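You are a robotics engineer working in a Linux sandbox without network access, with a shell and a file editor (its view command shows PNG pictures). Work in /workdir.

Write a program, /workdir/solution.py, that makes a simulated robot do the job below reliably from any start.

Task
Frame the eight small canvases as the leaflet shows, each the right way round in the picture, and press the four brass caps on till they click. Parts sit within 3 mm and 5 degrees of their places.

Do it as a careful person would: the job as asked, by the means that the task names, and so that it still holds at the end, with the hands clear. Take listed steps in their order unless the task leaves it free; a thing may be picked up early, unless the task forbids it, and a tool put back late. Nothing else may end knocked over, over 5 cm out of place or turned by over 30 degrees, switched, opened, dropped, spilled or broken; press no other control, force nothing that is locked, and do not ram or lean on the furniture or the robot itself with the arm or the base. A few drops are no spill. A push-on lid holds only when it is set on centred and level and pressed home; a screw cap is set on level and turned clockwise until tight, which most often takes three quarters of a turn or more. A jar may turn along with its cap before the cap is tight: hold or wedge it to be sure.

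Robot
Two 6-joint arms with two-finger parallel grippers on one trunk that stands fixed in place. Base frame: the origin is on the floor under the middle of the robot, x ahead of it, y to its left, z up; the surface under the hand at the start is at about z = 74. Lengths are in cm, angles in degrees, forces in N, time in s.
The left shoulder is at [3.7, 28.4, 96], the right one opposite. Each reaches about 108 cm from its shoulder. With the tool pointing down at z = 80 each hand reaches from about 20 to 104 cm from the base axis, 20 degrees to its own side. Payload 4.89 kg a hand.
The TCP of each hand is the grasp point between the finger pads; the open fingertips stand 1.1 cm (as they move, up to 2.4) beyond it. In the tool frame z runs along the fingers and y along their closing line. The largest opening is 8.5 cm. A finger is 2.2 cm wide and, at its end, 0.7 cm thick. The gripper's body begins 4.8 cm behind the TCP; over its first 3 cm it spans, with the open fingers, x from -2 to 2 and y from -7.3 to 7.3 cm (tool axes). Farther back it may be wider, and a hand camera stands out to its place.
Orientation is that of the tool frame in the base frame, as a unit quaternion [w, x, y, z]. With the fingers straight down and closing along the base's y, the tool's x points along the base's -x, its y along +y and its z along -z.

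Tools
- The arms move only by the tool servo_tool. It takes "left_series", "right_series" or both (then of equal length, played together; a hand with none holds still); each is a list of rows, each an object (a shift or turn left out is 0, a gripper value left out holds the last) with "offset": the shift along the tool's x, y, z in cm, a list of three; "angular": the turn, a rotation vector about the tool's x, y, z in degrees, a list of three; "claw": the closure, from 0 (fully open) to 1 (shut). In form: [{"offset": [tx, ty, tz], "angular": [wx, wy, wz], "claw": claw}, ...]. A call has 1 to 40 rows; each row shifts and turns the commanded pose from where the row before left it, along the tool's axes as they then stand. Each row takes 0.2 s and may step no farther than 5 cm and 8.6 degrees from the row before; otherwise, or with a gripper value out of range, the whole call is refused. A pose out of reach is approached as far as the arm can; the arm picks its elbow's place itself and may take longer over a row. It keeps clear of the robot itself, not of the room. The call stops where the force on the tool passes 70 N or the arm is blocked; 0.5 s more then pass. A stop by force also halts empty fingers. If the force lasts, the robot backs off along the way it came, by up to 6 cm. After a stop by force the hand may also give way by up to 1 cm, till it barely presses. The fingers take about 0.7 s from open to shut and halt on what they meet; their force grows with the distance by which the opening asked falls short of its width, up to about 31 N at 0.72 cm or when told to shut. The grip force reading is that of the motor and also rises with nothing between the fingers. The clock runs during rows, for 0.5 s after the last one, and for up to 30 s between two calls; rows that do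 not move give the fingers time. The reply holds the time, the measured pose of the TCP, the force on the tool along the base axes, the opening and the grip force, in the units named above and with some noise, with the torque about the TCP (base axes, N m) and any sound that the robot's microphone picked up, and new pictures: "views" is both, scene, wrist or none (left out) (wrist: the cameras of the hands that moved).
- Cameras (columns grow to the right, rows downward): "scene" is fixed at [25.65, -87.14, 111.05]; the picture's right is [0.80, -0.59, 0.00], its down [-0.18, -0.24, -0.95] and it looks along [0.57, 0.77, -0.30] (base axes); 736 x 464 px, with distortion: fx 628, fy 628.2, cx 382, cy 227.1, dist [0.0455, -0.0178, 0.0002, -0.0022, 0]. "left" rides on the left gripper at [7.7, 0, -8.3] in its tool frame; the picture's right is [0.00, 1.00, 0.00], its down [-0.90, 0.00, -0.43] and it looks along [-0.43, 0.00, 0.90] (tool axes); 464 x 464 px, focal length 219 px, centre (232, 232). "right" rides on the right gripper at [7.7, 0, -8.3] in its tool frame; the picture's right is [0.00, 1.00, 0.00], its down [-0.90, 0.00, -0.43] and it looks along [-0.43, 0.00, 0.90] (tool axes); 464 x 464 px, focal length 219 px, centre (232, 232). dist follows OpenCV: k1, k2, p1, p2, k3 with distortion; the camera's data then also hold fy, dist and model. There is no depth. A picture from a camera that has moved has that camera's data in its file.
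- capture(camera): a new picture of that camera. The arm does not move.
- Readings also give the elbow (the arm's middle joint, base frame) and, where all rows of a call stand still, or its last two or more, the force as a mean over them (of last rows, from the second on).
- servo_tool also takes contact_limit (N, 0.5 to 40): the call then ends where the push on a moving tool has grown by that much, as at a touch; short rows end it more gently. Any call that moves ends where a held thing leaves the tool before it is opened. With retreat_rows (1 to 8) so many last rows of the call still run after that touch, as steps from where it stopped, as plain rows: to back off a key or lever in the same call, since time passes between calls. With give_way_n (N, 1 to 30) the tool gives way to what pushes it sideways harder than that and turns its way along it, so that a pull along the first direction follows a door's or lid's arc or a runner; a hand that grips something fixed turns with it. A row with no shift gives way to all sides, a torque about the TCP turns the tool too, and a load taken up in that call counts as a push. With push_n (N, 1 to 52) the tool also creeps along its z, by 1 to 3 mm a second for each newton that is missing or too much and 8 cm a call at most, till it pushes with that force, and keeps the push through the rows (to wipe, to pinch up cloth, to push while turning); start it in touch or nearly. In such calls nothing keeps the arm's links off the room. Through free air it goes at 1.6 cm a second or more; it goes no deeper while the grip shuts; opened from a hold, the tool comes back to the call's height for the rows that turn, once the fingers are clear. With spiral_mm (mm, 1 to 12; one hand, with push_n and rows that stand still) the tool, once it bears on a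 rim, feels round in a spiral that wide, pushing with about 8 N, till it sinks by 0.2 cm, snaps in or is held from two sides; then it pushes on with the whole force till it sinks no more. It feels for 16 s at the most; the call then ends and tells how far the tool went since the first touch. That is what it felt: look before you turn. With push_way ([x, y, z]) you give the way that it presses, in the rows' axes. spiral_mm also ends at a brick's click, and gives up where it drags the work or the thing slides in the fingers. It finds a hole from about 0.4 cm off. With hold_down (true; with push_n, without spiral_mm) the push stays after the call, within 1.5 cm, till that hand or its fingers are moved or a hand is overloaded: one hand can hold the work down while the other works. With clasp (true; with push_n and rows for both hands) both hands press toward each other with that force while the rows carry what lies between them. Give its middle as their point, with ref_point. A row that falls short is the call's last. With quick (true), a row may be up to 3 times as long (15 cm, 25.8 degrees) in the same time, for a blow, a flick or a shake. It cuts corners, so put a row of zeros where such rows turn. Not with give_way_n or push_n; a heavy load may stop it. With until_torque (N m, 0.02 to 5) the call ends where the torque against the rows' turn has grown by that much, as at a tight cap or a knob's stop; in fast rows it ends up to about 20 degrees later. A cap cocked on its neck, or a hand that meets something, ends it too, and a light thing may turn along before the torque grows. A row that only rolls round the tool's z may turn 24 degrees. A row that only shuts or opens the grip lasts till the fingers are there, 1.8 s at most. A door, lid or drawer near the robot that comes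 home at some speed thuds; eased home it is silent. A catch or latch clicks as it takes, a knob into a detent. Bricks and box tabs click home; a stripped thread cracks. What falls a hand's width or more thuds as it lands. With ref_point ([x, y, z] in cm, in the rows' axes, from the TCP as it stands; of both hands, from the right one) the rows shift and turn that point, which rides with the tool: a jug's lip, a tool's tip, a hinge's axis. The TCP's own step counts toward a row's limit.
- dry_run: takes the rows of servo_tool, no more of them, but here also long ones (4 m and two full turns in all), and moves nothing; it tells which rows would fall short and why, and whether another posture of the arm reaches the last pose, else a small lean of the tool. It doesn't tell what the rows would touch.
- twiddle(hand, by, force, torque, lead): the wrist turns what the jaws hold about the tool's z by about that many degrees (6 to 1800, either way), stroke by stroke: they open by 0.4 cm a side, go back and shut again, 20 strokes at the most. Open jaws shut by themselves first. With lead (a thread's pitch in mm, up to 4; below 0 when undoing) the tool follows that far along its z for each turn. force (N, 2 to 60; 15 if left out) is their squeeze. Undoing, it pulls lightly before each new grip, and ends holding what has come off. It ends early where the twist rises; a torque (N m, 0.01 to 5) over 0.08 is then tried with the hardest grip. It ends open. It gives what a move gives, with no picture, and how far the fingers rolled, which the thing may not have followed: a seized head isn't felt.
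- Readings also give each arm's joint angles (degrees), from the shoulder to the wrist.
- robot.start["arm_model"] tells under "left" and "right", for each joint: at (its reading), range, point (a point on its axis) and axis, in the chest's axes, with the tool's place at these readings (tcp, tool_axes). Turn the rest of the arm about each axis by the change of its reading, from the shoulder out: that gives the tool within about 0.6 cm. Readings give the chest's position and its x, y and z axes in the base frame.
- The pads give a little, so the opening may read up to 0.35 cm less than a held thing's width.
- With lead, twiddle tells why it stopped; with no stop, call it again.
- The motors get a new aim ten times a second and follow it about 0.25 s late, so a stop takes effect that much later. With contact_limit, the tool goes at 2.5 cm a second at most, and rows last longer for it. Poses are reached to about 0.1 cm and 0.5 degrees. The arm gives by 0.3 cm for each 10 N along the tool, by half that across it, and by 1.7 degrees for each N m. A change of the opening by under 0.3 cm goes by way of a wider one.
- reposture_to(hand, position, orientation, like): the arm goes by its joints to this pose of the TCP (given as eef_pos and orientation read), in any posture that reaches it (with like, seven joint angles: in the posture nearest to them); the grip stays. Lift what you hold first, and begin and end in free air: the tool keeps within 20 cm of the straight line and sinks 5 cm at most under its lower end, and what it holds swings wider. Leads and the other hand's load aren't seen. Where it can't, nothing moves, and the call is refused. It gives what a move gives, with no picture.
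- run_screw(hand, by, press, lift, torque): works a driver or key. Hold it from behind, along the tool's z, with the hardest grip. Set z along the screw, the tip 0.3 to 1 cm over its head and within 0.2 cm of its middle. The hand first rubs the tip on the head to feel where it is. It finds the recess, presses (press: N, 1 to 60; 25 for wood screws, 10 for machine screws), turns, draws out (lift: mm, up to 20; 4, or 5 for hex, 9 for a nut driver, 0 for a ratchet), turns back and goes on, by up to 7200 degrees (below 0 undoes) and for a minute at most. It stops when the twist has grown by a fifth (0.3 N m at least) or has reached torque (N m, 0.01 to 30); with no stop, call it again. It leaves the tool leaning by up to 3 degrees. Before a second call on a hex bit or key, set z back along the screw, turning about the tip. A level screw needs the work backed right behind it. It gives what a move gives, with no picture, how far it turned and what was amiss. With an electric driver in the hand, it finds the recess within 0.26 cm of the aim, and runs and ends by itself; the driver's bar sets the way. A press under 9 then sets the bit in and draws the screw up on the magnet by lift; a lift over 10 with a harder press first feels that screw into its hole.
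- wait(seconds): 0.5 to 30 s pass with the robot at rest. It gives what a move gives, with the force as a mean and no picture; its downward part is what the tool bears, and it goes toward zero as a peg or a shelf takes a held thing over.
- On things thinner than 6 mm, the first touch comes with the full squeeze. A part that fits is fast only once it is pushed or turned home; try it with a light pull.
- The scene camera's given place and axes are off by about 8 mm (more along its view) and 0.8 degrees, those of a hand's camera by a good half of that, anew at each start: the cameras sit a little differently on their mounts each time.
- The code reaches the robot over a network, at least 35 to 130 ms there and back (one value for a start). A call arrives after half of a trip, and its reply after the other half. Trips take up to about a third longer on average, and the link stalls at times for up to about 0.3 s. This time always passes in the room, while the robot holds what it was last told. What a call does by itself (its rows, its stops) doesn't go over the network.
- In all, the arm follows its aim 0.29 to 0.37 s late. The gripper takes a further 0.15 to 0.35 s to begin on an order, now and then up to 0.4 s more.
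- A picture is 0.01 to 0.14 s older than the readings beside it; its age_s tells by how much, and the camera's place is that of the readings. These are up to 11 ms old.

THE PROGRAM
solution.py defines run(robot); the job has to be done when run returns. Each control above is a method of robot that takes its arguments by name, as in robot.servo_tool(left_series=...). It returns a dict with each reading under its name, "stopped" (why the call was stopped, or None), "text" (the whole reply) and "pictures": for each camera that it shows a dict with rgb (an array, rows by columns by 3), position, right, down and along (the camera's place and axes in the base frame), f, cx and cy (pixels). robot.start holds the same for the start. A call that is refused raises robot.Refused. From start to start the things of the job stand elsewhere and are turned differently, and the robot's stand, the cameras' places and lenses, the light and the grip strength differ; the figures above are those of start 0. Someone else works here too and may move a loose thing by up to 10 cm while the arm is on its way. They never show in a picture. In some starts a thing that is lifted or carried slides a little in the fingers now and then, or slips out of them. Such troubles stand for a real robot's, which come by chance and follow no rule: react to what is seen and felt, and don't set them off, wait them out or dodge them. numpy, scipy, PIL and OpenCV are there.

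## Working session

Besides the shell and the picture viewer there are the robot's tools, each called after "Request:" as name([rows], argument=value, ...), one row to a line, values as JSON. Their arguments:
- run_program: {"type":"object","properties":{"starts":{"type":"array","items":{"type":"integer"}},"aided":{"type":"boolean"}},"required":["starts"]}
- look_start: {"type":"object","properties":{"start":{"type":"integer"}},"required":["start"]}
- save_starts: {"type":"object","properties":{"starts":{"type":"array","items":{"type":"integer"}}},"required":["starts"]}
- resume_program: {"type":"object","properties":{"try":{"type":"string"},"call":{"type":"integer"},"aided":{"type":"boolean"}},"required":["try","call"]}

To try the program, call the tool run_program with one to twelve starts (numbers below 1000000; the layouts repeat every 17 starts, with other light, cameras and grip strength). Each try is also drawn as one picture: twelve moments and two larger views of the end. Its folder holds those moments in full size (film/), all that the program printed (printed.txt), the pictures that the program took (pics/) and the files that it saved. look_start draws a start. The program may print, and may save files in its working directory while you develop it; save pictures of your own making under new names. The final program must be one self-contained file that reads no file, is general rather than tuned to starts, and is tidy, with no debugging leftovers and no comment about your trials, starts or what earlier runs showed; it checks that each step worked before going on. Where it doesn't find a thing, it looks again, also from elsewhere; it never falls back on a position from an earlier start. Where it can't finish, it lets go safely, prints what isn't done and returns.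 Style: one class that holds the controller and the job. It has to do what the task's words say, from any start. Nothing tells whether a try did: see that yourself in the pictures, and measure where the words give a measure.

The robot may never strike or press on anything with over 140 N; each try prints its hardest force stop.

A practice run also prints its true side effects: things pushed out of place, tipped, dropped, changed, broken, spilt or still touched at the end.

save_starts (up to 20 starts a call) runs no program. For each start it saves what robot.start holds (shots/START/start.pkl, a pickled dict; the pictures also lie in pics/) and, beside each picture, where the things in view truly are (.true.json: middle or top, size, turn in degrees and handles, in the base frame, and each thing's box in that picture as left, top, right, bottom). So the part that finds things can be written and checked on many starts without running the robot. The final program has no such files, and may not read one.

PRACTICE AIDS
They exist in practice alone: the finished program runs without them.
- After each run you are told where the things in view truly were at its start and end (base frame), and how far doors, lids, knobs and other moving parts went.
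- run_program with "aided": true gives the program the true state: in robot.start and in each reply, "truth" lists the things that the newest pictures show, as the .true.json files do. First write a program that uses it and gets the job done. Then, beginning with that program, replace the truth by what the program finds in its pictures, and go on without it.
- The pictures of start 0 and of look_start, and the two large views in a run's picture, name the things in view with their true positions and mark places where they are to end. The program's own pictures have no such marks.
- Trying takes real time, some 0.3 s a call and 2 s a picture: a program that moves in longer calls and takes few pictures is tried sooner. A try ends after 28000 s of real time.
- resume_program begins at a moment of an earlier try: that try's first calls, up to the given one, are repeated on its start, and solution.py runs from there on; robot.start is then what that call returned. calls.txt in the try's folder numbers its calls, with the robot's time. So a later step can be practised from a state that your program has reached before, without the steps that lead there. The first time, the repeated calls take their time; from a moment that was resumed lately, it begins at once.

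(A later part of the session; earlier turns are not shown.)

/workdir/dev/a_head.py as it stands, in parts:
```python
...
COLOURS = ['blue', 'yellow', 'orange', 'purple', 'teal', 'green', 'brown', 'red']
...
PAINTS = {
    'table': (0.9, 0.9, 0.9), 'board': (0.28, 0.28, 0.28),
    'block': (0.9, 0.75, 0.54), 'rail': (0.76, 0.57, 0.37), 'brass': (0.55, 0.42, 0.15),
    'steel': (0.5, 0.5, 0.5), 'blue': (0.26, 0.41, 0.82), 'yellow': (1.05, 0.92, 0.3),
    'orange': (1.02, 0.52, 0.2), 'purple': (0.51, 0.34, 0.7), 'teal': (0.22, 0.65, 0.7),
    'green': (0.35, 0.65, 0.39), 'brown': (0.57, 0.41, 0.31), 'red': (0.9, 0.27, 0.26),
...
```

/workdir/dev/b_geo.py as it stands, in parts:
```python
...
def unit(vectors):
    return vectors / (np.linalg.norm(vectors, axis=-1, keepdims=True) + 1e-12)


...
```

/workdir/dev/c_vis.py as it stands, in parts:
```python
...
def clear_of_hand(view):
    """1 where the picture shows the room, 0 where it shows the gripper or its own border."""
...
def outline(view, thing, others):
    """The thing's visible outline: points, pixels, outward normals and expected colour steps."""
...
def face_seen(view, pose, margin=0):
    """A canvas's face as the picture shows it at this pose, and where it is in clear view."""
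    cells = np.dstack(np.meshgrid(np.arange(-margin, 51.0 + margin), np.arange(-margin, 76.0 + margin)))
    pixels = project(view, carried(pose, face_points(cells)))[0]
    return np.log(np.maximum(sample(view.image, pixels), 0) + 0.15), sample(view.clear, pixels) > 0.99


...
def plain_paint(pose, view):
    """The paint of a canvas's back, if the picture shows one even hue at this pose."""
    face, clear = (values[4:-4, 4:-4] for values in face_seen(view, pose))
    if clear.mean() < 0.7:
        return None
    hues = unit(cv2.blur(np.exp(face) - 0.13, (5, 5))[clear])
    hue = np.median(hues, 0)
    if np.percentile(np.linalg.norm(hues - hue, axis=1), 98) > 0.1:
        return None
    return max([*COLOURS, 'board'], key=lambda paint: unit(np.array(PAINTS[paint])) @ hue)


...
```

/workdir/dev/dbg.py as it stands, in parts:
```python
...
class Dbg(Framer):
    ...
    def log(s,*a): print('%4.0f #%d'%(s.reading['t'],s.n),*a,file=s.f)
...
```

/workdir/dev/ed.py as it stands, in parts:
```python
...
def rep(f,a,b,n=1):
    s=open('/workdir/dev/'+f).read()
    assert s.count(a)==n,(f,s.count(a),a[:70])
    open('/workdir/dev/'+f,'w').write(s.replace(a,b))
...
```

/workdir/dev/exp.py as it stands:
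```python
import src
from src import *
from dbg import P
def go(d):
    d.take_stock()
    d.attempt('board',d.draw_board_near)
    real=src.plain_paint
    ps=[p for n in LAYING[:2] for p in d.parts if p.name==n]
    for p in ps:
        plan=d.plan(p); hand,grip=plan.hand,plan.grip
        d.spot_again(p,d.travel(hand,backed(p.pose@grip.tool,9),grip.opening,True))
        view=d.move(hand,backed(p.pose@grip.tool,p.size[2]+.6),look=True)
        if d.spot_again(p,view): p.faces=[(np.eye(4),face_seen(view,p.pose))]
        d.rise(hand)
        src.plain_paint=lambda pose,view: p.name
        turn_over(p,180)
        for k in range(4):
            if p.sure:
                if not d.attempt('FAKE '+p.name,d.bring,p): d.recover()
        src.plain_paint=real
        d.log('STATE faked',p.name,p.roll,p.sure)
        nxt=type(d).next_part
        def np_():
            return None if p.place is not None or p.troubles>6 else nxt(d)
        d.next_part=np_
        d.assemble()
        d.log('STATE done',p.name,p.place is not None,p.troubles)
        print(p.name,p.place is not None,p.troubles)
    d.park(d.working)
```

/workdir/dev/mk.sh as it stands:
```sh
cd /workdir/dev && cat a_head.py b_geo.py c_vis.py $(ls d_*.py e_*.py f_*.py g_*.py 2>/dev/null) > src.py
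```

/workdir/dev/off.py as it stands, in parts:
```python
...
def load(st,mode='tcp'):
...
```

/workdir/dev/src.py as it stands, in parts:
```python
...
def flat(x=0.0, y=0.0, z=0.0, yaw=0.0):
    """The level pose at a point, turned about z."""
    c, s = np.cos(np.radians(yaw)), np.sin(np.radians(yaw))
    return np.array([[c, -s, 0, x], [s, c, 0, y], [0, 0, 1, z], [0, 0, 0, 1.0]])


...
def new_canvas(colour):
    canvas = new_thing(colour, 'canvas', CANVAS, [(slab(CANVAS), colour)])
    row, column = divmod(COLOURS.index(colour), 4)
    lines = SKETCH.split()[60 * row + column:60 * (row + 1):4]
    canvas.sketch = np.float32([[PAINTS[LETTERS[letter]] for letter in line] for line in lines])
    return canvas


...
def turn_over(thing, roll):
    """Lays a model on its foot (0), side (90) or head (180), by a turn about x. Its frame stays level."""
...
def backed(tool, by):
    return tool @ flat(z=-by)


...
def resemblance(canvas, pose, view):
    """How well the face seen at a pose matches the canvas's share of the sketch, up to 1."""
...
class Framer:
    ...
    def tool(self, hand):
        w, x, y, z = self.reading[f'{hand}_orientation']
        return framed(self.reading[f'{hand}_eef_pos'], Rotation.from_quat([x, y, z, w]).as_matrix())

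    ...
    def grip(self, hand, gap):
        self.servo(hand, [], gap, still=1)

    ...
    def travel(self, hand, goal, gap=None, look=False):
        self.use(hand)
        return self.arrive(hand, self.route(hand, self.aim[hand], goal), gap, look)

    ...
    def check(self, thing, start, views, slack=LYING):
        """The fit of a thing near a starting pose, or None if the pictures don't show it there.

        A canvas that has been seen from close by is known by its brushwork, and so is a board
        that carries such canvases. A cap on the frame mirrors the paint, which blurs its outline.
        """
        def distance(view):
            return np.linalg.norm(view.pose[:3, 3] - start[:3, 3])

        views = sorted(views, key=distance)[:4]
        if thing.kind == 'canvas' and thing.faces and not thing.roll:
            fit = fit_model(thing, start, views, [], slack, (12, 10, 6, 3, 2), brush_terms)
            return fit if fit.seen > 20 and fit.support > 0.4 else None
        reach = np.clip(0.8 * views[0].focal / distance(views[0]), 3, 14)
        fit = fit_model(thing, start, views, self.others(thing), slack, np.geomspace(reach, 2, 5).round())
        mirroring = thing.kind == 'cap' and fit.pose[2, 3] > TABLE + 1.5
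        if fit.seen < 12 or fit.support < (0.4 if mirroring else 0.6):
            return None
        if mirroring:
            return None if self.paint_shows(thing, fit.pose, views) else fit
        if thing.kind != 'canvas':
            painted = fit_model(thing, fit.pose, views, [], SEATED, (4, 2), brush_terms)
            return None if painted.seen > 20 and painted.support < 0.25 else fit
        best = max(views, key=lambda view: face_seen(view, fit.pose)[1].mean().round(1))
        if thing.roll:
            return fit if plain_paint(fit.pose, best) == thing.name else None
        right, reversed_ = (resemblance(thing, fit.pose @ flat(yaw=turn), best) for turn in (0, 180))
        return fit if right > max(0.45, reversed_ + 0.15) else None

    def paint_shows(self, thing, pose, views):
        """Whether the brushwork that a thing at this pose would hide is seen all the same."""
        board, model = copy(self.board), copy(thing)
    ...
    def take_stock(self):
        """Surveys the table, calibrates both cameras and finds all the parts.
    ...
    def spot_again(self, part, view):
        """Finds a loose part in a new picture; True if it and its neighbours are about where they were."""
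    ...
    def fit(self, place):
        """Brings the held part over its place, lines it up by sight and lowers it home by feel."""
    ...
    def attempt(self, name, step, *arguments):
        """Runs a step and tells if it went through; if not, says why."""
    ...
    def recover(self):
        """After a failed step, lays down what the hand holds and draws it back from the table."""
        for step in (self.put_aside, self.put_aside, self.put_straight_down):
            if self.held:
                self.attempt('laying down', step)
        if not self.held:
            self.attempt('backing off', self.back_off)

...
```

```bash
cd /workdir; for s in 3 10 15; do echo "== $s"; grep -v "fit \|rank" runs/042_start$s/log.txt | cut -c1-170 | sed -n 6,42p; done; tail -qn1 runs/042_start*/log.txt
```

```text
== 3
 108 #31   servo  err [0 0 0 0 0 0] F [.24 .56 .43] T [-.15 .26 .11] gap 3.37
 116 #34 station (74.96 12.52 74.00 y-91.47 t0.0) -> (74.96 12.52 74.00 y-91.47 t0.0)
 116 #34 plan purple (77.08 37.33 74.00 y88.00 t0.0) left (270, 0, 0) place (9.60 4.45 1.06 y0.00 t0.0) spot None 0.3s
 124 #37 ===== FAKE purple
 124 #37 plan purple (77.07 37.34 74.00 y87.95 t0.0) left (270, 0, 0) place None spot (78.00 36.00 74.00 y180.00 t0.0) 1.1s
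 134 #42   servo  err [0 0 0 0 0 0] F [-.13 -.10 -.06] T [.02 -.01 0] gap 5.09
 143 #46   servo c6 left -0.18 err [.03 .11 .18 0 .04 .08] F [.20 -.20 .10] T [-.01 -.02 -.03] gap 5.09
 146 #47   servo c2.5 left 0.61 err [-.02 .02 -.61 0 .04 .08] F [.70 -.30 .30] T [.03 .06 .03] gap 5.09 TOUCH
 146 #47 let go (-23.58 2.42 0.01 y-88.61 t0.0)
 151 #50 released purple (77.98 36.02 74.01 y179.92 t0.0) TRUE [78.0, 36.0] z74.0 y180.0 t0 board (74.96 12.52 74.00 y-91.47 t0.0)
 151 #50 ===== FAKE purple
 151 #50 plan purple (78.00 36.00 74.00 y180.00 t0.0) left tipping place None spot (81.00 54.00 74.00 y0.00 t0.0) 1.7s
 163 #55   servo  err [0 0 0 0 0 0] F [-.05 .03 .03] T [-.02 .05 -.01] gap 5.12
 179 #60   servo c2.5 left 0.61 err [-.43 .09 -.44 -.04 .16 .11] F [.20 -.80 1.80] T [-.06 -.03 .04] gap 5.06 TOUCH
 179 #60 let go (-37.94 5.17 4.08 y91.27 t111.8)
 184 #63 released purple (81.09 50.31 78.08 y-0.20 t111.8) TRUE [81.1, 54.5] z74.0 y0.0 t180 board (74.96 12.52 74.00 y-91.47 t0.0)
 184 #63 STATE faked purple 180 False
 184 #63 ===== purple
 184 #63 SEARCH purple (81.00 54.00 74.00 y0.00 t0.0) TRUE [81.1, 54.5] z74.0 y0.0 t180
 192 #66 found purple roll 180 (81.11 54.46 74.00 y179.83 t0.0) TRUE [81.1, 54.5] z74.0 y0.0 t180
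 192 #66 ===== purple
 192 #66 plan purple (81.11 54.46 74.00 y179.83 t0.0) left tipping place None spot (81.00 54.00 74.00 y0.00 t0.0) 2.8s
 202 #67 SEARCH purple (81.11 54.46 74.00 y179.83 t0.0) TRUE [81.1, 54.5] z74.0 y0.0 t180
 213 #71 found purple roll 180 (81.09 54.45 74.00 y179.85 t0.0) TRUE [81.1, 54.5] z74.0 y0.0 t180
 213 #71 plan purple (81.09 54.45 74.00 y179.85 t0.0) left tipping place None spot (81.00 54.00 74.00 y0.00 t0.0) 1.4s
 222 #72 SEARCH purple (81.09 54.45 74.00 y179.85 t0.0) TRUE [81.1, 54.5] z74.0 y0.0 t180
 232 #76 found purple roll 180 (81.10 54.45 74.00 y179.88 t0.0) TRUE [81.1, 54.5] z74.0 y0.0 t180
 232 #76 plan purple (81.10 54.45 74.00 y179.88 t0.0) left tipping place None spot (81.00 54.00 74.00 y0.00 t0.0) 1.7s
 242 #77 SEARCH purple (81.10 54.45 74.00 y179.88 t0.0) TRUE [81.1, 54.5] z74.0 y0.0 t180
 252 #81 found purple roll 180 (81.09 54.46 74.00 y179.80 t0.0) TRUE [81.1, 54.5] z74.0 y0.0 t180
 252 #81 plan purple (81.09 54.46 74.00 y179.80 t0.0) left tipping place None spot (81.00 54.00 74.00 y0.00 t0.0) 1.5s
 261 #82 SEARCH purple (81.09 54.46 74.00 y179.80 t0.0) TRUE [81.1, 54.5] z74.0 y0.0 t180
 272 #86 found purple roll 180 (81.09 54.46 74.00 y179.83 t0.0) TRUE [81.1, 54.5] z74.0 y0.0 t180
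 272 #86 TROUBLE RuntimeError('it keeps moving')
 272 #86 ===== backing off
 272 #86 ===== purple
 272 #86 SEARCH purple (81.09 54.46 74.00 y179.83 t0.0) TRUE [81.1, 54.5] z74.0 y0.0 t180
== 10
 109 #31   servo  err [0 0 0 0 0 0] F [-.01 1.00 .18] T [.11 .25 -.04] gap 3.34
 116 #34 station (76.01 6.80 74.00 y-87.54 t0.0) -> (76.01 6.80 74.00 y-87.54 t0.0)
 116 #34 plan purple (82.10 32.44 74.00 y167.71 t0.0) left (90, 0, 0) place (9.60 4.45 1.06 y0.00 t0.0) spot None 0.5s
 126 #37 ===== FAKE purple
 126 #37 plan purple (82.10 32.46 74.00 y167.70 t0.0) left tipping place None spot (78.00 36.00 74.00 y180.00 t0.0) 2.1s
 143 #42   servo  err [0 0 0 0 0 0] F [.12 .01 -.03] T [-.01 .01 .01] gap 5.1
 153 #47   servo c2.5 left 0.63 err [-.52 -.03 -.35 0 -.14 0] F [.30 -.30 -.50] T [.02 .01 -.03] gap 5.1 TOUCH
 153 #47 let go (-32.91 3.43 4.11 y-92.46 t112.1)
 158 #50 released purple (78.03 39.84 78.11 y-180.00 t112.1) TRUE [78.0, 35.6] z74.0 y180.0 t180 board (76.01 6.80 74.00 y-87.54 t0.0)
 158 #50 STATE faked purple 180 False
 158 #50 ===== purple
 158 #50 SEARCH purple (78.00 36.00 74.00 y180.00 t0.0) TRUE [78.0, 35.6] z74.0 y180.0 t180
 167 #53 found purple roll 180 (78.04 35.63 74.00 y179.86 t0.0) TRUE [78.0, 35.6] z74.0 y180.0 t180
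 167 #53 ===== purple
 167 #53 plan purple (78.04 35.63 74.00 y179.86 t0.0) left tipping place None spot (78.00 36.00 74.00 y180.00 t0.0) 1.2s
 176 #54 SEARCH purple (78.04 35.63 74.00 y179.86 t0.0) TRUE [78.0, 35.6] z74.0 y180.0 t180
 187 #58 found purple roll 180 (78.06 35.61 74.00 y179.81 t0.0) TRUE [78.0, 35.6] z74.0 y180.0 t180
 187 #58 plan purple (78.06 35.61 74.00 y179.81 t0.0) left tipping place None spot (78.00 36.00 74.00 y180.00 t0.0) 1.6s
 196 #59 SEARCH purple (78.06 35.61 74.00 y179.81 t0.0) TRUE [78.0, 35.6] z74.0 y180.0 t180
 207 #63 found purple roll 180 (78.04 35.62 74.00 y-0.12 t0.0) TRUE [78.0, 35.6] z74.0 y180.0 t180
 207 #63 plan purple (78.04 35.62 74.00 y-0.12 t0.0) left tipping place None spot (78.00 36.00 74.00 y180.00 t0.0) 3.1s
 219 #65 SEARCH purple (78.04 35.66 74.00 y-0.04 t0.0) TRUE [78.0, 35.6] z74.0 y180.0 t180
 229 #69 found purple roll 180 (78.04 35.63 74.00 y-0.15 t0.0) TRUE [78.0, 35.6] z74.0 y180.0 t180
 229 #69 plan purple (78.04 35.63 74.00 y-0.15 t0.0) left tipping place None spot (78.00 36.00 74.00 y180.00 t0.0) 1.7s
 240 #71 SEARCH purple (78.05 35.66 74.00 y-0.15 t0.0) TRUE [78.0, 35.6] z74.0 y180.0 t180
 250 #75 found purple roll 180 (78.04 35.62 74.00 y179.80 t0.0) TRUE [78.0, 35.6] z74.0 y180.0 t180
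 250 #75 TROUBLE RuntimeError('it keeps moving')
 250 #75 ===== backing off
 250 #75 ===== purple
 250 #75 SEARCH purple (78.04 35.62 74.00 y179.80 t0.0) TRUE [78.0, 35.6] z74.0 y180.0 t180
 259 #78 found purple roll 180 (78.05 35.61 74.00 y179.83 t0.0) TRUE [78.0, 35.6] z74.0 y180.0 t180
 259 #78 ===== purple
 259 #78 plan purple (78.05 35.61 74.00 y179.83 t0.0) left tipping place None spot (78.00 36.00 74.00 y180.00 t0.0) 1.2s
 267 #79 SEARCH purple (78.05 35.61 74.00 y179.83 t0.0) TRUE [78.0, 35.6] z74.0 y180.0 t180
 278 #83 found purple roll 180 (78.04 35.62 74.00 y-0.16 t0.0) TRUE [78.0, 35.6] z74.0 y180.0 t180
 278 #83 plan purple (78.04 35.62 74.00 y-0.16 t0.0) left tipping place None spot (78.00 36.00 74.00 y180.00 t0.0) 1.8s
 289 #85 SEARCH purple (78.04 35.65 74.00 y-0.13 t0.0) TRUE [78.0, 35.6] z74.0 y180.0 t180
== 15
  71 #27 station (81.00 -5.01 74.00 y-90.09 t0.0) -> (77.00 -5.01 74.00 y-90.09 t0.0)
 106 #31   servo  err [0 0 0 0 0 0] F [-.36 -1.88 .23] T [.13 -.08 .01] gap 3.37
 112 #34 station (77.04 -4.93 74.00 y-90.00 t0.0) -> (77.04 -4.93 74.00 y-90.00 t0.0)
 112 #34 plan purple (85.80 21.13 74.00 y84.31 t0.0) left (270, -12, 0) place (9.60 4.45 1.06 y0.00 t0.0) spot None 0.2s
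 120 #37 ===== FAKE purple
 120 #37 plan purple (85.80 21.14 74.00 y84.28 t0.0) left (270, 0, 0) place None spot (87.00 18.00 74.00 y180.00 t0.0) 1.2s
 130 #42   servo  err [0 0 0 0 0 0] F [.16 -.08 -.03] T [-.01 0 -.02] gap 5.05
 136 #45   GAUGE [0 0 -.67 .10 0 0] (87.00 18.09 78.61 y179.60 t0.1) TRUE [87.0, 18.1] z78.6 y180.0 t0
 138 #46   servo c6 left -0.13 err [.03 .10 .13 .24 -.09 -.16] F [.30 .30 -.70] T [.05 .01 .02] gap 5.05
 141 #47   servo c2.5 left 0.60 err [.04 .09 -.60 .24 -.09 -.16] F [-.20 .10 .80] T [-.02 .01 -.03] gap 5.05 TOUCH
 141 #47 let go (-22.90 9.88 0.00 y-89.84 t0.1)
 146 #50 released purple (86.92 17.97 74.00 y-179.84 t0.1) TRUE [86.9, 17.9] z74.0 y-180.0 t0 board (77.04 -4.93 74.00 y-90.00 t0.0)
 146 #50 ===== FAKE purple
 146 #50 plan purple (87.00 18.00 74.00 y180.00 t0.0) right (0, -36, 0) place None spot (75.00 -54.00 74.00 y180.00 t0.0) 27.0s
 189 #56   servo  err [0 0 0 0 0 0] F [.10 -.13 .36] T [.02 -.03 0] gap 7.58
 204 #60   GAUGE [.02 0 -.34 0 -.08 0] (74.96 -54.09 78.34 y179.82 t0.3) TRUE [74.9, -54.1] z78.3 y180.0 t0
 206 #61   servo c6 left 0.11 err [-.01 -.09 -.14 .26 -.08 .32] F [-.10 0 0] T [.02 .01 .01] gap 7.58
 209 #62   servo c2.5 left 0.57 err [.33 -.09 -.46 -.14 .25 .07] F [-.40 .10 .40] T [.05 -.05 -.05] gap 7.58 TOUCH
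 209 #62 let go (48.98 -2.04 -0.03 y-90.15 t0.1)
 214 #65 released purple (75.01 -53.91 73.97 y179.86 t0.1) TRUE [75.0, -53.9] z74.0 y180.0 t0 board (77.04 -4.93 74.00 y-90.00 t0.0)
 214 #65 ===== FAKE purple
 214 #65 plan purple (75.00 -54.00 74.00 y180.00 t0.0) right tipping place None spot (81.00 -54.00 74.00 y180.00 t0.0) 1.1s
 231 #70   servo  err [0 0 0 0 0 0] F [-.12 -.05 .05] T [.01 .04 .02] gap 5.1
 240 #75   servo c2.5 left 0.70 err [-.54 -.09 -.45 -.33 -.02 -.11] F [1.40 -.10 1.20] T [.04 -.03 .02] gap 5.1 TOUCH
 240 #75 let go (45.32 4.02 4.18 y-89.83 t112.0)
 245 #78 released purple (81.07 -50.25 78.18 y-179.83 t112.0) TRUE [81.1, -54.5] z74.0 y-180.0 t180 board (77.04 -4.93 74.00 y-90.00 t0.0)
 245 #78 STATE faked purple 180 False
 245 #78 ===== purple
 245 #78 SEARCH purple (81.00 -54.00 74.00 y180.00 t0.0) TRUE [81.1, -54.5] z74.0 y-180.0 t180
 254 #81 found purple roll 180 (81.08 -54.50 74.00 y0.03 t0.0) TRUE [81.1, -54.5] z74.0 y-180.0 t180
 254 #81 ===== purple
 254 #81 plan purple (81.08 -54.50 74.00 y0.03 t0.0) right tipping place None spot (81.00 -54.00 74.00 y180.00 t0.0) 1.2s
 270 #86   servo  err [0 0 0 0 0 0] F [.06 -.17 .11] T [-.01 0 0] gap 5.08
 286 #91   servo c2.5 left 0.67 err [-.59 .04 -.33 .22 -.13 .07] F [.40 .80 .10] T [.05 -.02 .04] gap 5.08 TOUCH
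 286 #91 let go (45.18 3.93 4.16 y-90.12 t112.1)
 291 #94 released purple (80.98 -50.12 78.16 y179.89 t112.1) TRUE [80.9, -54.2] z74.0 y0.0 t0 board (77.04 -4.93 74.00 y-90.00 t0.0)
 291 #94 ===== purple
1095 #325 END real 1294s cpu 218s
 906 #288 END real 1115s cpu 177s
 987 #294 END real 1199s cpu 206s
 405 #149 END real 499s cpu 75s
1173 #341 END real 1318s cpu 232s
 918 #294 END real 1114s cpu 174s
```

```bash
cd /workdir; cat dev/off.py | head -40; sed -n 595,606p dev/src.py; sed -n 979,996p dev/src.py; grep -n "orange" runs/042_start105/log.txt | sed -n 12,24p | cut -c1-170
```

```text
import os; os.environ['OMP_NUM_THREADS']='1'; os.environ['OPENBLAS_NUM_THREADS']='1'
import sys,pickle,time; sys.path.insert(0,'/workdir')
from src import *
from sheet import sheet
np.set_printoptions(precision=3,suppress=True,linewidth=170)
NOM=np.array([[0,1,0],[-.9023,0,-.4311],[-.4311,0,.9023]]).T
STARTS=[0,1,3,4,5,7,8,9,10,11,14,15]
def white_of(ims):
    px=np.concatenate([i[:250:4,::4].reshape(-1,3) for i in ims]).astype(float)
    b=px.min(1); m=b>0.75*np.percentile(b,95)
    return np.median(px[m],0)
def mkview(s,white,mount=np.eye(4),mode='tcp'):
    C=np.array([s['right'],s['down'],s['along']]).T; u,_,vt=np.linalg.svd(C); C=u@vt
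    p=np.array(s['position'])
    if mode=='tcp': p=s['tcp']+C@NOM.T@np.array([7.7,0,-8.3])
    if mode=='tool': C=s['R']@NOM; p=s['tcp']+s['R']@np.array([7.7,0,-8.3])
    v=SimpleNamespace(hand=s['cam'],image=(s['rgb']/white).astype(np.float32),given=framed(p,C),focal=s['f'],centre=np.array([s['cx'],s['cy']])-.5,gap=s['gap'],tool=framed(s['tcp'],s['R']),truth=s['truth'],rgb=s['rgb'],table=np.array([(0,0,-99.)]))
    v.pose=v.given@mount; v.clear=clear_of_hand(v); return v
def load(st,mode='tcp'):
    S=pickle.load(open(f'/workdir/runs/008_start{st}/shots.pkl','rb')); V={}
    for h in SIDES:
        s=[x for x in S if x['cam']==h][:14]; w=white_of([x['rgb'] for x in s[:4]])
        V[h]=[mkview(x,w,mode=mode) for x in s]
    T={}
    for x in S:
        for t in x['truth'] or []: T[(t['name'],tuple(t['centre']))]=t
    return V,list(T.values())
def tpose(t): return flat(t['centre'][0],t['centre'][1],t['foot_top_z'][0],t['yaw'])
def draw(v,things,sc=1,mask=True):
    im=np.clip(v.image*215,0,255).astype(np.uint8)[...,::-1].copy()
    if mask: im[v.clear<.5,:2]//=2
    im=cv2.resize(im,None,fx=sc,fy=sc,interpolation=cv2.INTER_CUBIC)
    for t in things:
        P,px,n,st=outline(v,t,[o for o in things if o is not t])
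        if not len(P): continue
        o,s=edge_offsets(v,px,n,st,2)
        for p,oo,ss in zip(px,o,s):
            x,y=np.round((p+.5)*sc-.5).astype(int); cv2.circle(im,(x,y),0 if sc<2 else 1,(0,255,0) if abs(oo)<1 and ss>.05 else (255,0,255),-1)
    return im

def face_points(cells):
    """The points of a canvas's face at (column, row) of a grid of 1 mm cells."""
    return np.insert((cells - (25, 37.5)) * (0.1, -0.1), 2, CANVAS[2], axis=-1)


def face_seen(view, pose, margin=0):
    """A canvas's face as the picture shows it at this pose, and where it is in clear view."""
    cells = np.dstack(np.meshgrid(np.arange(-margin, 51.0 + margin), np.arange(-margin, 76.0 + margin)))
    pixels = project(view, carried(pose, face_points(cells)))[0]
    return np.log(np.maximum(sample(view.image, pixels), 0) + 0.15), sample(view.clear, pixels) > 0.99


    def view(self, hand, picture):
        """A picture, scaled to a white table, with the pose of the camera that took it."""
        rgb = np.float32(picture['rgb'])
        if hand not in self.white:
            colours = rgb[:250].reshape(-1, 3)
            level = colours.min(1)
            self.white[hand] = np.median(colours[level > 0.75 * np.percentile(level, 95)], 0)
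        axes = np.array([picture['right'], picture['down'], picture['along']]).T
        axes = Rotation.from_matrix(axes).as_matrix()
        tool = framed(self.tool(hand)[:3, 3], axes @ np.linalg.inv(CAMERA_AXES))
        view = SimpleNamespace(
            hand=hand, image=rgb / self.white[hand], gap=self.gap(hand), tool=tool, table=self.table,
            given=framed(carried(tool, CAMERA), axes), focal=picture['f'],
            centre=np.array([picture['cx'], picture['cy']]) - 0.5)
        view.pose = view.given @ self.mount[hand]
        view.clear = clear_of_hand(view)
        return view

93: 322 #129   rank orange v56 True r180:1.00
94: 322 #129 found orange roll 180 (81.01 54.02 74.00 y-0.17 t0.0) TRUE [81.0, 54.0] z74.0 y0.0 t180
95: 322 #129 ===== orange
96: 322 #129 plan orange (81.01 54.02 74.00 y-0.17 t0.0) left tipping place None spot (81.00 54.00 74.00 y0.00 t0.0) 1.9s
97: 332 #130 SEARCH orange (81.01 54.02 74.00 y-0.17 t0.0) TRUE [81.0, 54.0] z74.0 y0.0 t180
98: 342 #134   rank orange v60 True r180:1.00
99: 342 #134 found orange roll 180 (81.03 54.01 74.00 y-0.15 t0.0) TRUE [81.0, 54.0] z74.0 y0.0 t180
100: 342 #134 plan orange (81.03 54.01 74.00 y-0.15 t0.0) left tipping place None spot (81.00 54.00 74.00 y0.00 t0.0) 1.8s
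101: 351 #135 SEARCH orange (81.03 54.01 74.00 y-0.15 t0.0) TRUE [81.0, 54.0] z74.0 y0.0 t180
102: 361 #139   rank orange v64 True r180:1.00
103: 361 #139 found orange roll 180 (81.04 54.03 74.00 y-0.09 t0.0) TRUE [81.0, 54.0] z74.0 y0.0 t180
104: 361 #139 plan orange (81.04 54.03 74.00 y-0.09 t0.0) left tipping place None spot (81.00 54.00 74.00 y0.00 t0.0) 1.3s
105: 370 #140 SEARCH orange (81.04 54.03 74.00 y-0.09 t0.0) TRUE [81.0, 54.0] z74.0 y0.0 t180
```

```bash
cd /workdir/dev; cat > t_plain.py <<'E'
from off import *
import glob
def lv(f):
    d=pickle.load(open(f,'rb')); v=SimpleNamespace(**d); v.image=np.float32(v.rgb)/v.white; v.clear=clear_of_hand(v); return v
def stats(pose,view,m=4):
    face, clear = (values[m:-m, m:-m] for values in face_seen(view, pose))
    if clear.mean()<.2: return clear.mean(),None,None
    hues = unit(cv2.blur(np.exp(face) - 0.13, (5, 5))[clear]); hue=np.median(hues,0)
    return round(clear.mean(),2), round(float(np.percentile(np.linalg.norm(hues - hue, axis=1), 98)),3), max([*COLOURS, 'board'], key=lambda paint: unit(np.array(PAINTS[paint])) @ hue), np.round(np.median((np.exp(face)-.15)[clear],0),2)
if __name__=='__main__':
  ims=[]
  for s in (105,3,7,10,12,15):
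    n={}
    for f in sorted(glob.glob(f'../runs/042_start{s}/views/*.pkl'))[:130]:
        d=pickle.load(open(f,'rb'))
        for (name,pose,place),r in zip(d['things'],d['rolls']):
            T=[t for t in d['truth'] or [] if t['name'].startswith(name)]
            if r==180 and T and T[0]['tilt']>170 and not d['held']:
                lean=d['tool'][2,2]>-.6
                k=(name,lean); n[k]=n.get(k,0)+1
                if n[k]>(3 if lean else 1): continue
                v=lv(f); print(s,f[-7:-4],name,'lean' if lean else 'top',stats(pose,v))
                if lean and n[k]==1: ims.append(v.rgb[...,::-1])
  while len(ims)%4: ims.append(ims[0]*0)
  cv2.imwrite('../v/plain.png',cv2.resize(np.vstack([np.hstack(ims[i:i+4]) for i in range(0,len(ims),4)]),None,fx=.7,fy=.7,interpolation=cv2.INTER_AREA))
E
python t_plain.py
```

```text
105 033 purple lean (np.float64(1.0), 0.46, 'board', array([0.51, 0.31, 0.32], dtype=float32))
105 034 purple top (np.float64(1.0), 0.063, 'purple', array([0.28, 0.2 , 0.4 ], dtype=float32))
105 037 purple lean (np.float64(1.0), 0.092, 'purple', array([0.4 , 0.29, 0.57], dtype=float32))
105 038 purple lean (np.float64(1.0), 0.083, 'purple', array([0.38, 0.28, 0.55], dtype=float32))
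105 055 orange lean (np.float64(1.0), 0.397, 'brown', array([0.82, 0.34, 0.31], dtype=float32))
105 056 orange top (np.float64(1.0), 0.112, 'orange', array([0.7 , 0.34, 0.16], dtype=float32))
105 059 orange lean (np.float64(1.0), 0.167, 'orange', array([0.87, 0.44, 0.22], dtype=float32))
105 063 orange lean (np.float64(1.0), 0.163, 'orange', array([0.82, 0.41, 0.2 ], dtype=float32))
3 033 purple lean (np.float64(1.0), 0.407, 'board', array([0.56, 0.32, 0.32], dtype=float32))
3 034 purple top (np.float64(1.0), 0.073, 'purple', array([0.27, 0.19, 0.39], dtype=float32))
3 037 purple lean (np.float64(1.0), 0.123, 'purple', array([0.43, 0.33, 0.6 ], dtype=float32))
3 041 purple lean (np.float64(1.0), 0.123, 'purple', array([0.4 , 0.3 , 0.56], dtype=float32))
7 033 purple lean (np.float64(1.0), 0.442, 'board', array([0.56, 0.4 , 0.45], dtype=float32))
7 034 purple top (np.float64(1.0), 0.046, 'purple', array([0.3 , 0.21, 0.43], dtype=float32))
7 037 purple lean (np.float64(1.0), 0.076, 'purple', array([0.43, 0.32, 0.61], dtype=float32))
7 038 purple lean (np.float64(1.0), 0.12, 'purple', array([0.36, 0.27, 0.51], dtype=float32))
7 060 orange lean (np.float64(1.0), 0.6, 'brown', array([0.78, 0.42, 0.44], dtype=float32))
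7 061 orange top (np.float64(1.0), 0.144, 'orange', array([0.69, 0.34, 0.16], dtype=float32))
7 064 orange lean (np.float64(1.0), 0.173, 'orange', array([0.82, 0.42, 0.23], dtype=float32))
7 068 orange lean (np.float64(1.0), 0.164, 'orange', array([0.92, 0.49, 0.28], dtype=float32))
10 029 purple lean (np.float64(1.0), 0.319, 'board', array([0.98, 0.98, 0.99], dtype=float32))
10 030 purple top (np.float64(1.0), 0.05, 'purple', array([0.3 , 0.21, 0.42], dtype=float32))
10 033 purple lean (np.float64(1.0), 0.117, 'purple', array([0.43, 0.33, 0.59], dtype=float32))
10 037 purple lean (np.float64(1.0), 0.115, 'purple', array([0.43, 0.32, 0.58], dtype=float32))
10 093 orange lean (np.float64(1.0), 0.62, 'board', array([1.  , 0.99, 0.98], dtype=float32))
10 094 orange top (np.float64(1.0), 0.119, 'orange', array([0.64, 0.3 , 0.13], dtype=float32))
10 097 orange lean (np.float64(1.0), 0.175, 'orange', array([0.89, 0.47, 0.26], dtype=float32))
10 101 orange lean (np.float64(1.0), 0.175, 'orange', array([0.95, 0.5 , 0.28], dtype=float32))
12 033 purple lean (np.float64(1.0), 0.381, 'board', array([0.62, 0.49, 0.43], dtype=float32))
12 034 purple top (np.float64(1.0), 0.041, 'purple', array([0.4 , 0.29, 0.57], dtype=float32))
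12 040 purple lean (np.float64(1.0), 0.053, 'purple', array([0.46, 0.33, 0.66], dtype=float32))
12 041 purple lean (np.float64(1.0), 0.066, 'purple', array([0.44, 0.32, 0.61], dtype=float32))
12 061 orange lean (np.float64(1.0), 0.643, 'board', array([1.21, 1.24, 1.23], dtype=float32))
12 062 orange top (np.float64(1.0), 0.116, 'orange', array([0.67, 0.31, 0.13], dtype=float32))
12 065 orange lean (np.float64(1.0), 0.251, 'orange', array([0.96, 0.51, 0.29], dtype=float32))
12 069 orange lean (np.float64(1.0), 0.232, 'orange', array([0.92, 0.49, 0.28], dtype=float32))
15 037 purple lean (np.float64(1.0), 0.453, 'brown', array([0.5 , 0.37, 0.25], dtype=float32))
15 038 purple top (np.float64(1.0), 0.116, 'purple', array([0.3 , 0.22, 0.43], dtype=float32))
15 041 purple lean (np.float64(1.0), 0.061, 'purple', array([0.41, 0.29, 0.58], dtype=float32))
15 042 purple lean (np.float64(1.0), 0.068, 'purple', array([0.38, 0.28, 0.53], dtype=float32))
```

View /workdir/v/plain.png

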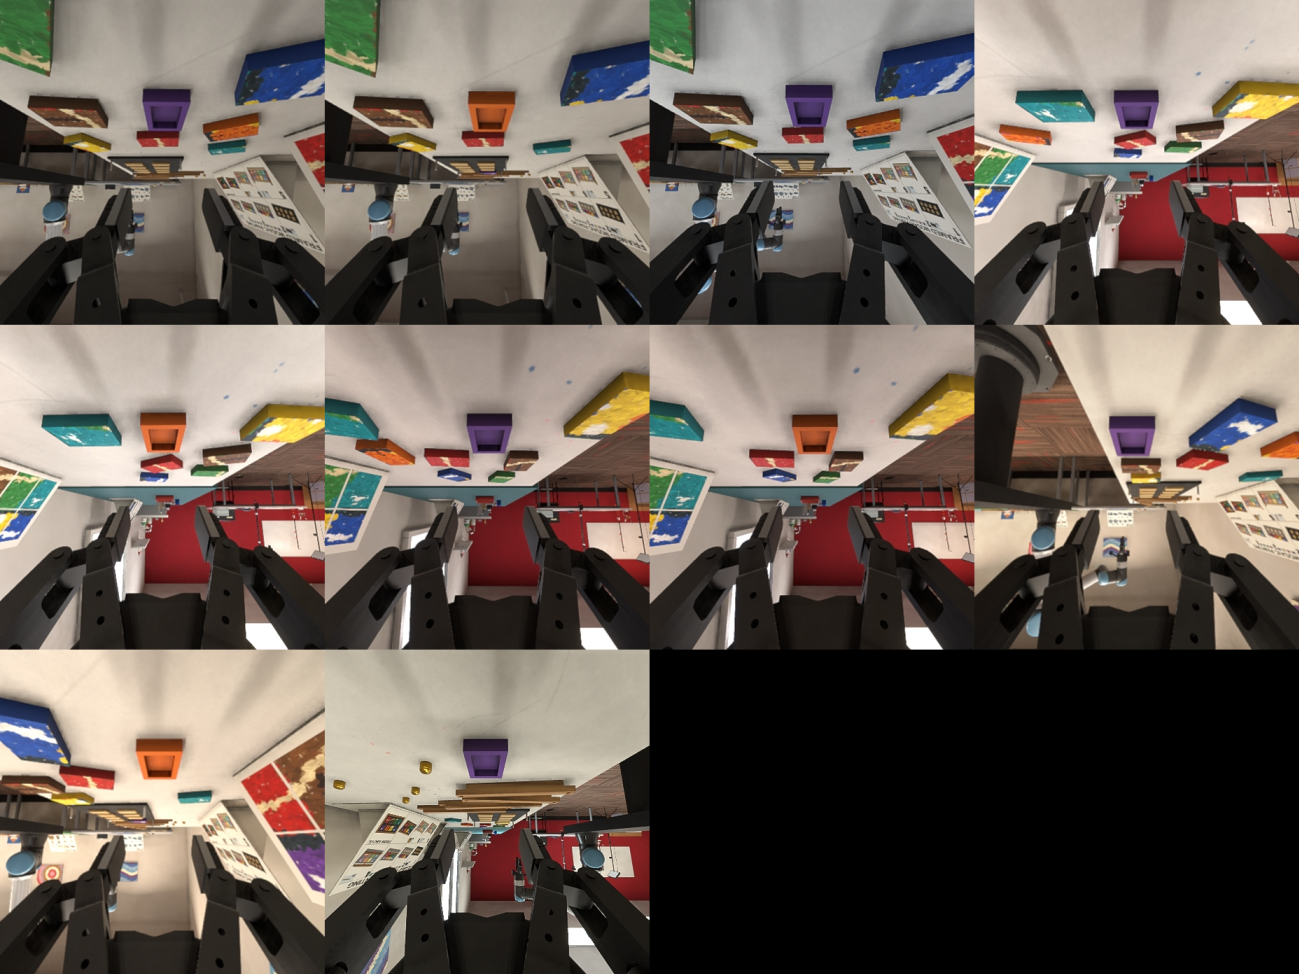

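```bash
cd /workdir/dev; sed -n 672,686p src.py; cat > t_plain2.py <<'E'
from t_plain import *
from collections import defaultdict
from multiprocessing import Pool
def one(f):
    v=lv(f); out=[]
    if v.held: return out
    for t in v.truth or []:
        name=t['name'].split()[0]
        if name not in COLOURS or t['foot_top_z'][0]>74.2: continue
        down=t['tilt']>170
        if not down and t['tilt']>3: continue
        pose=flat(t['centre'][0],t['centre'][1],74,t['yaw'])
        if np.linalg.norm((pose-v.pose)[:3,3])>30: continue
        if face_seen(v,pose)[1].mean()<.9: continue
        c=new_canvas(name); r=max(resemblance(c,pose@flat(yaw=k),v) for k in (0,180))
        s=stats(pose,v)
        out.append(((name,'down' if down else 'up','lean' if v.tool[2,2]>-.7 else 'top'),r,s[1],s[2]==name))
    return out
F=[f for s in (105,3,7,10,12,15) for f in sorted(glob.glob(f'../runs/042_start{s}/views/*.pkl'))[22:100]]
D=defaultdict(list)
with Pool(6) as p:
    for o in p.map(one,F):
        for k,*x in o: D[k].append(x)
for k in sorted(D):
    a=np.array(D[k],float); print(k,len(a),'res',np.percentile(a[:,0],[0,5,50,95,100]).round(2),'spread',np.percentile(a[:,1],[0,50,100]).round(2),'hue ok',a[:,2].mean().round(2))
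E
python t_plain2.py
```

```text
def resemblance(canvas, pose, view):
    """How well the face seen at a pose matches the canvas's share of the sketch, up to 1."""
    face, clear = face_seen(view, pose)
    clear = np.pad(np.float32(clear[2:-2, 2:-2]), 2)[..., None]

    def pattern(logs):
        fine, coarse = (cv2.GaussianBlur(logs * clear, (0, 0), width)
                        / (cv2.GaussianBlur(clear, (0, 0), width)[..., None] + 1e-6) for width in (2.5, 12))
        return unit(((fine - coarse) * clear).ravel())

    return pattern(face) @ pattern(np.log(cv2.resize(canvas.sketch, face.shape[1::-1]) + 0.15))


('blue', 'up', 'lean') 34 res [0.93 0.93 0.94 0.95 0.95] spread [0.31 0.37 0.44] hue ok 1.0
('blue', 'up', 'top') 78 res [0.93 0.94 0.94 0.95 0.95] spread [0.35 0.41 0.43] hue ok 1.0
('brown', 'up', 'lean') 35 res [0.87 0.88 0.94 0.95 0.95] spread [0.11 0.11 0.13] hue ok 1.0
('brown', 'up', 'top') 24 res [0.94 0.94 0.94 0.95 0.95] spread [0.11 0.11 0.13] hue ok 1.0
('green', 'up', 'lean') 1 res [0.92 0.92 0.92 0.92 0.92] spread [0.25 0.25 0.25] hue ok 1.0
('green', 'up', 'top') 57 res [0.92 0.92 0.93 0.94 0.95] spread [0.26 0.27 0.3 ] hue ok 1.0
('orange', 'down', 'lean') 30 res [-0.07 -0.07 -0.06 -0.02  0.01] spread [0.16 0.17 0.25] hue ok 1.0
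('orange', 'down', 'top') 101 res [-0.22 -0.21 -0.13 -0.09 -0.08] spread [0.05 0.1  0.18] hue ok 1.0
('orange', 'up', 'lean') 26 res [0.77 0.78 0.83 0.83 0.84] spread [0.42 0.55 0.62] hue ok 1.0
('orange', 'up', 'top') 91 res [0.78 0.79 0.81 0.85 0.86] spread [0.43 0.59 0.62] hue ok 1.0
('purple', 'down', 'lean') 44 res [-0.13 -0.08  0.03  0.07  0.08] spread [0.05 0.11 0.14] hue ok 1.0
('purple', 'down', 'top') 100 res [-0.09 -0.08 -0.03  0.03  0.07] spread [0.04 0.05 0.09] hue ok 1.0
('purple', 'up', 'lean') 17 res [0.83 0.87 0.89 0.92 0.92] spread [0.19 0.2  0.22] hue ok 1.0
('purple', 'up', 'top') 55 res [0.82 0.84 0.9  0.92 0.93] spread [0.19 0.23 0.25] hue ok 1.0
('red', 'up', 'lean') 36 res [0.94 0.95 0.95 0.96 0.96] spread [0.38 0.39 0.43] hue ok 1.0
('red', 'up', 'top') 148 res [0.93 0.93 0.94 0.96 0.96] spread [0.37 0.44 0.52] hue ok 1.0
('teal', 'up', 'lean') 23 res [0.81 0.83 0.86 0.87 0.87] spread [0.27 0.32 0.36] hue ok 1.0
('teal', 'up', 'top') 135 res [0.79 0.82 0.84 0.87 0.87] spread [0.26 0.35 0.37] hue ok 1.0
('yellow', 'up', 'lean') 35 res [0.91 0.92 0.94 0.95 0.95] spread [0.38 0.46 0.5 ] hue ok 1.0
('yellow', 'up', 'top') 21 res [0.93 0.94 0.95 0.96 0.96] spread [0.38 0.46 0.49] hue ok 1.0
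```

```bash
cd /workdir/dev; cat > t_plain3.py <<'E'
from t_plain import *
from collections import defaultdict
from multiprocessing import Pool
def one(f):
    v=lv(f); out=[]
    if v.held: return out
    for t in v.truth or []:
        name=t['name'].split()[0]
        if name not in COLOURS or t['foot_top_z'][0]>74.2 or t['tilt']<170: continue
        pose=flat(t['centre'][0],t['centre'][1],74,t['yaw'])
        if np.linalg.norm((pose-v.pose)[:3,3])>30: continue
        if face_seen(v,pose)[1].mean()<.9: continue
        face, clear = (values[4:-4, 4:-4] for values in face_seen(v, pose))
        hues = unit(cv2.blur(np.exp(face) - 0.13, (5, 5))[clear]); hue=np.median(hues,0)
        sc=sorted(((np.linalg.norm(unit(np.array(PAINTS[p]))-hue),p) for p in [*COLOURS,'board']))
        out.append(((name,'lean' if v.tool[2,2]>-.7 else 'top'),*[max(resemblance(new_canvas(c),pose@flat(yaw=k),v) for k in (0,180)) for c in COLOURS],*np.percentile(np.linalg.norm(hues-hue,axis=1),[75,90]),sc[0][0]/sc[1][0]))
    return out
F=[f for s in (105,3,7,10,12,15) for f in sorted(glob.glob(f'../runs/042_start{s}/views/*.pkl'))[22:100]]
D=defaultdict(list)
with Pool(6) as p:
    for o in p.map(one,F):
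        for k,*x in o: D[k].append(x)
for k in sorted(D):
    a=np.array(D[k],float); print(k,len(a),a.max(0).round(2))
E
python t_plain3.py; grep -n "plain_paint" *.py | grep -v "^src\|^exp"; sed -n 439,472p src.py; grep -h "plan .*s$" ../runs/042_*/log.txt | awk '{print $NF}' | sort -n | tail -3; grep -A14 "FAKE orange" ../runs/042_start15/log.txt | grep -v "fit " | cut -c1-200 | tail -22
```

```text
('orange', 'lean') 30 [-0.11  0.02  0.01  0.11  0.05  0.02  0.06  0.26  0.07  0.19  0.53]
('orange', 'top') 101 [-0.13 -0.1  -0.08  0.06  0.07 -0.06 -0.04  0.18  0.04  0.07  0.6 ]
('purple', 'lean') 44 [-0.09  0.01  0.    0.08  0.05  0.01  0.06  0.25  0.03  0.09  0.21]
('purple', 'top') 100 [-0.14 -0.11 -0.04  0.07  0.04 -0.06 -0.05  0.21  0.03  0.04  0.26]
c_vis.py:218:def plain_paint(pose, view):
d_ctl.py:241:            return fit if plain_paint(fit.pose, best) == thing.name else None
def grips(part):
    """Ways to hold a level part. Grips of one style leave it sitting alike in the fingers.

    An upright rail is held towards one end, so that the hand's camera sees that end. For
    tipping, a rail is held by the top of its middle, other parts with the tool leaning against the turn.
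    """
    slants = [(lean, 0) for lean in range(-42, 28, 6)]
    if part.kind == 'canvas':
        ways, low = [(90, CANVAS[0]), (270, CANVAS[0]), (0, CANVAS[1]), (180, CANVAS[1])], 0.7
        tipping_ways = [] if aloft(part) else [(CANVAS[0], 270, 1.4, 1.2, -58)]
    elif part.kind == 'rail':
        ways, low = [(0, part.size[1]), (180, part.size[1])], part.size[2] - 1.28
        slants += [(0, bank) for bank in (-28, -22, -16, -10, 10, 16, 22, 28)]
        tipping_ways = [(width, yaw, 0, part.size[2] - 0.6, 0) for yaw, width in ways]
    else:
        yaws = range(90, 450, 90 if part.roll == 90 else 15)
        ways, low = [(yaw, part.size[0 if yaw % 180 else 1]) for yaw in yaws], 0.25
        tipping_ways = [(CAP[0], 90, 0.1, 0.72, 30)]
    found = [new_grip(*way, 0, 'tipping') for way in tipping_ways if part.roll]
    for (yaw, width), (lean, bank) in product(ways, slants):
        sine, cosine = np.sin(np.radians(lean)), np.cos(np.radians(lean))
        ahead, height = 0.9 * sine, low + (1.1 if part.kind == 'cap' else 0.6) * abs(sine)
        if part.kind == 'rail' and not part.roll:
            above = 10.7 * cosine - 7.7 * sine + height - part.size[2]
            sight = 7.7 * cosine + 10.7 * sine + above * np.tan(np.radians(18 - lean))
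            ahead = min(sight - part.size[0] / 2 - 0.3, 0.0)
        if bank:
            height = 0.3 + 2.5 * abs(np.sin(np.radians(bank)))
        style = (yaw if part.kind == 'canvas' or part.roll else 0, lean, bank)
        found.append(new_grip(width, yaw, ahead, height, lean, bank, style))
    return found


# ---------------------------------------------------------------- pictures
4.0s
20.5s
27.0s
 342 #116 ===== FAKE orange
 342 #116 plan orange (94.39 30.10 74.00 y-154.25 t0.0) left (90, 6, 0) place None spot (90.00 18.00 74.00 y180.00 t0.0) 1.3s
 351 #121   servo  err [0 0 0 0 0 0] F [.05 -.06 .09] T [-.01 .01 -.03] gap 5.12
 354 #123   servo raised it slipped out of the fingers stopped in row 4 (left hand): the held thing left the tool; the commanded pose is now the measured one gap 0.0
 354 #123   servo left -0.05 err [.01 .29 .05 -.18 -.02 -.32] F [.30 .60 0] T [0 -.01 0] gap 0.0 stopped in row 4 (left hand): the held thing left the tool; 
 354 #123 TROUBLE RuntimeError('it slipped out of the fingers')
 354 #123 ===== backing off
 357 #125 STATE faked orange 180 False
 357 #125 ===== orange
 357 #125 SEARCH orange (90.30 18.01 74.00 y-179.67 t0.0) TRUE [93.6, 27.7] z74.0 y-160.0 t0
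 364 #128   rank orange v55 True r0:1.00
 364 #128 found orange roll 0 (93.64 27.76 74.00 y-160.12 t0.0) TRUE [93.6, 27.7] z74.0 y-160.0 t0
 364 #128 ===== orange
 364 #128 plan orange (93.64 27.76 74.00 y-160.12 t0.0) left (90, 6, 0) place (3.20 4.45 1.06 y0.00 t0.0) spot None 0.3s
```

```bash
cd /workdir/dev; python - <<'E'
from ed import rep
rep('c_vis.py',"axis=1), 98) > 0.1:","axis=1), 75) > 0.12:")
rep('c_vis.py','if the picture shows one even hue at this pose.','if the picture shows mostly one hue at this pose.')
rep('d_ctl.py',"""        if thing.roll:
            return fit if plain_paint(fit.pose, best) == thing.name else None
        right, reversed_ = (resemblance(thing, fit.pose @ flat(yaw=turn), best) for turn in (0, 180))
""","""        right, reversed_ = (resemblance(thing, fit.pose @ flat(yaw=turn), best) for turn in (0, 180))
        if thing.roll:
            fit.support *= 0.4
            return fit if max(right, reversed_) < 0.45 and plain_paint(fit.pose, best) == thing.name else None
""")
rep('d_ctl.py',"""        that carries such canvases. A cap on the frame mirrors the paint, which blurs its outline.
""","""        that carries such canvases. A canvas's plain back counts for less than any sight of its face.
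        A cap on the frame mirrors the paint, which blurs its outline.
""")
E
sh mk.sh; awk 'length>120' src.py
cat > exp_flip.py <<'E'
import src,os,re
from src import *
from dbg import P
def go(d):
    st=int(abs(d.robot.start['left_eef_pos'][0]*100))
    d.take_stock()
    real=src.plain_paint,src.resemblance
    b=d.board.pose
    key=min([((83,14.6),'orange yellow'),((82.5,12.1),'brown red'),((84.7,8.7),'teal orange'),((86,3.3),'green blue'),((81,-5),'yellow brown')],key=lambda e:np.hypot(*(b[:2,3]-e[0])))
    names=key[1].split() if np.hypot(*(b[:2,3]-key[0]))<.5 else ['red','blue']
    for p in [p for n in names for p in d.parts if p.name==n]:
        plan=d.plan(p); hand,grip=plan.hand,plan.grip
        view=d.travel(hand,backed(p.pose@grip.tool,6),grip.opening,True)
        if d.spot_again(p,view): p.faces=[(np.eye(4),face_seen(view,p.pose))]
        src.plain_paint=lambda pose,view: p.name
        src.resemblance=lambda c,pose,view: 0 if c is p else real[1](c,pose,view)
        turn_over(p,180)
        for k in range(4):
            if p.sure:
                if not d.attempt('FAKE '+p.name,d.bring,p): d.recover(); p.sure=False
        src.plain_paint,src.resemblance=real
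        seq=[]
        for k in range(7):
            if not p.sure:
                if not d.attempt(p.name,d.search,p): break
                seq.append(p.roll)
            elif not p.roll: break
            elif not d.attempt(p.name,d.bring,p):
                d.recover(); p.sure=False; seq.append('x')
                if seq.count('x')>1: break
        d.log('STATE done',p.name,seq)
        print(p.name,seq)
E
cp exp_flip.py exp.py; cp stub.py ../solution.py
```

```text
(no output)
```

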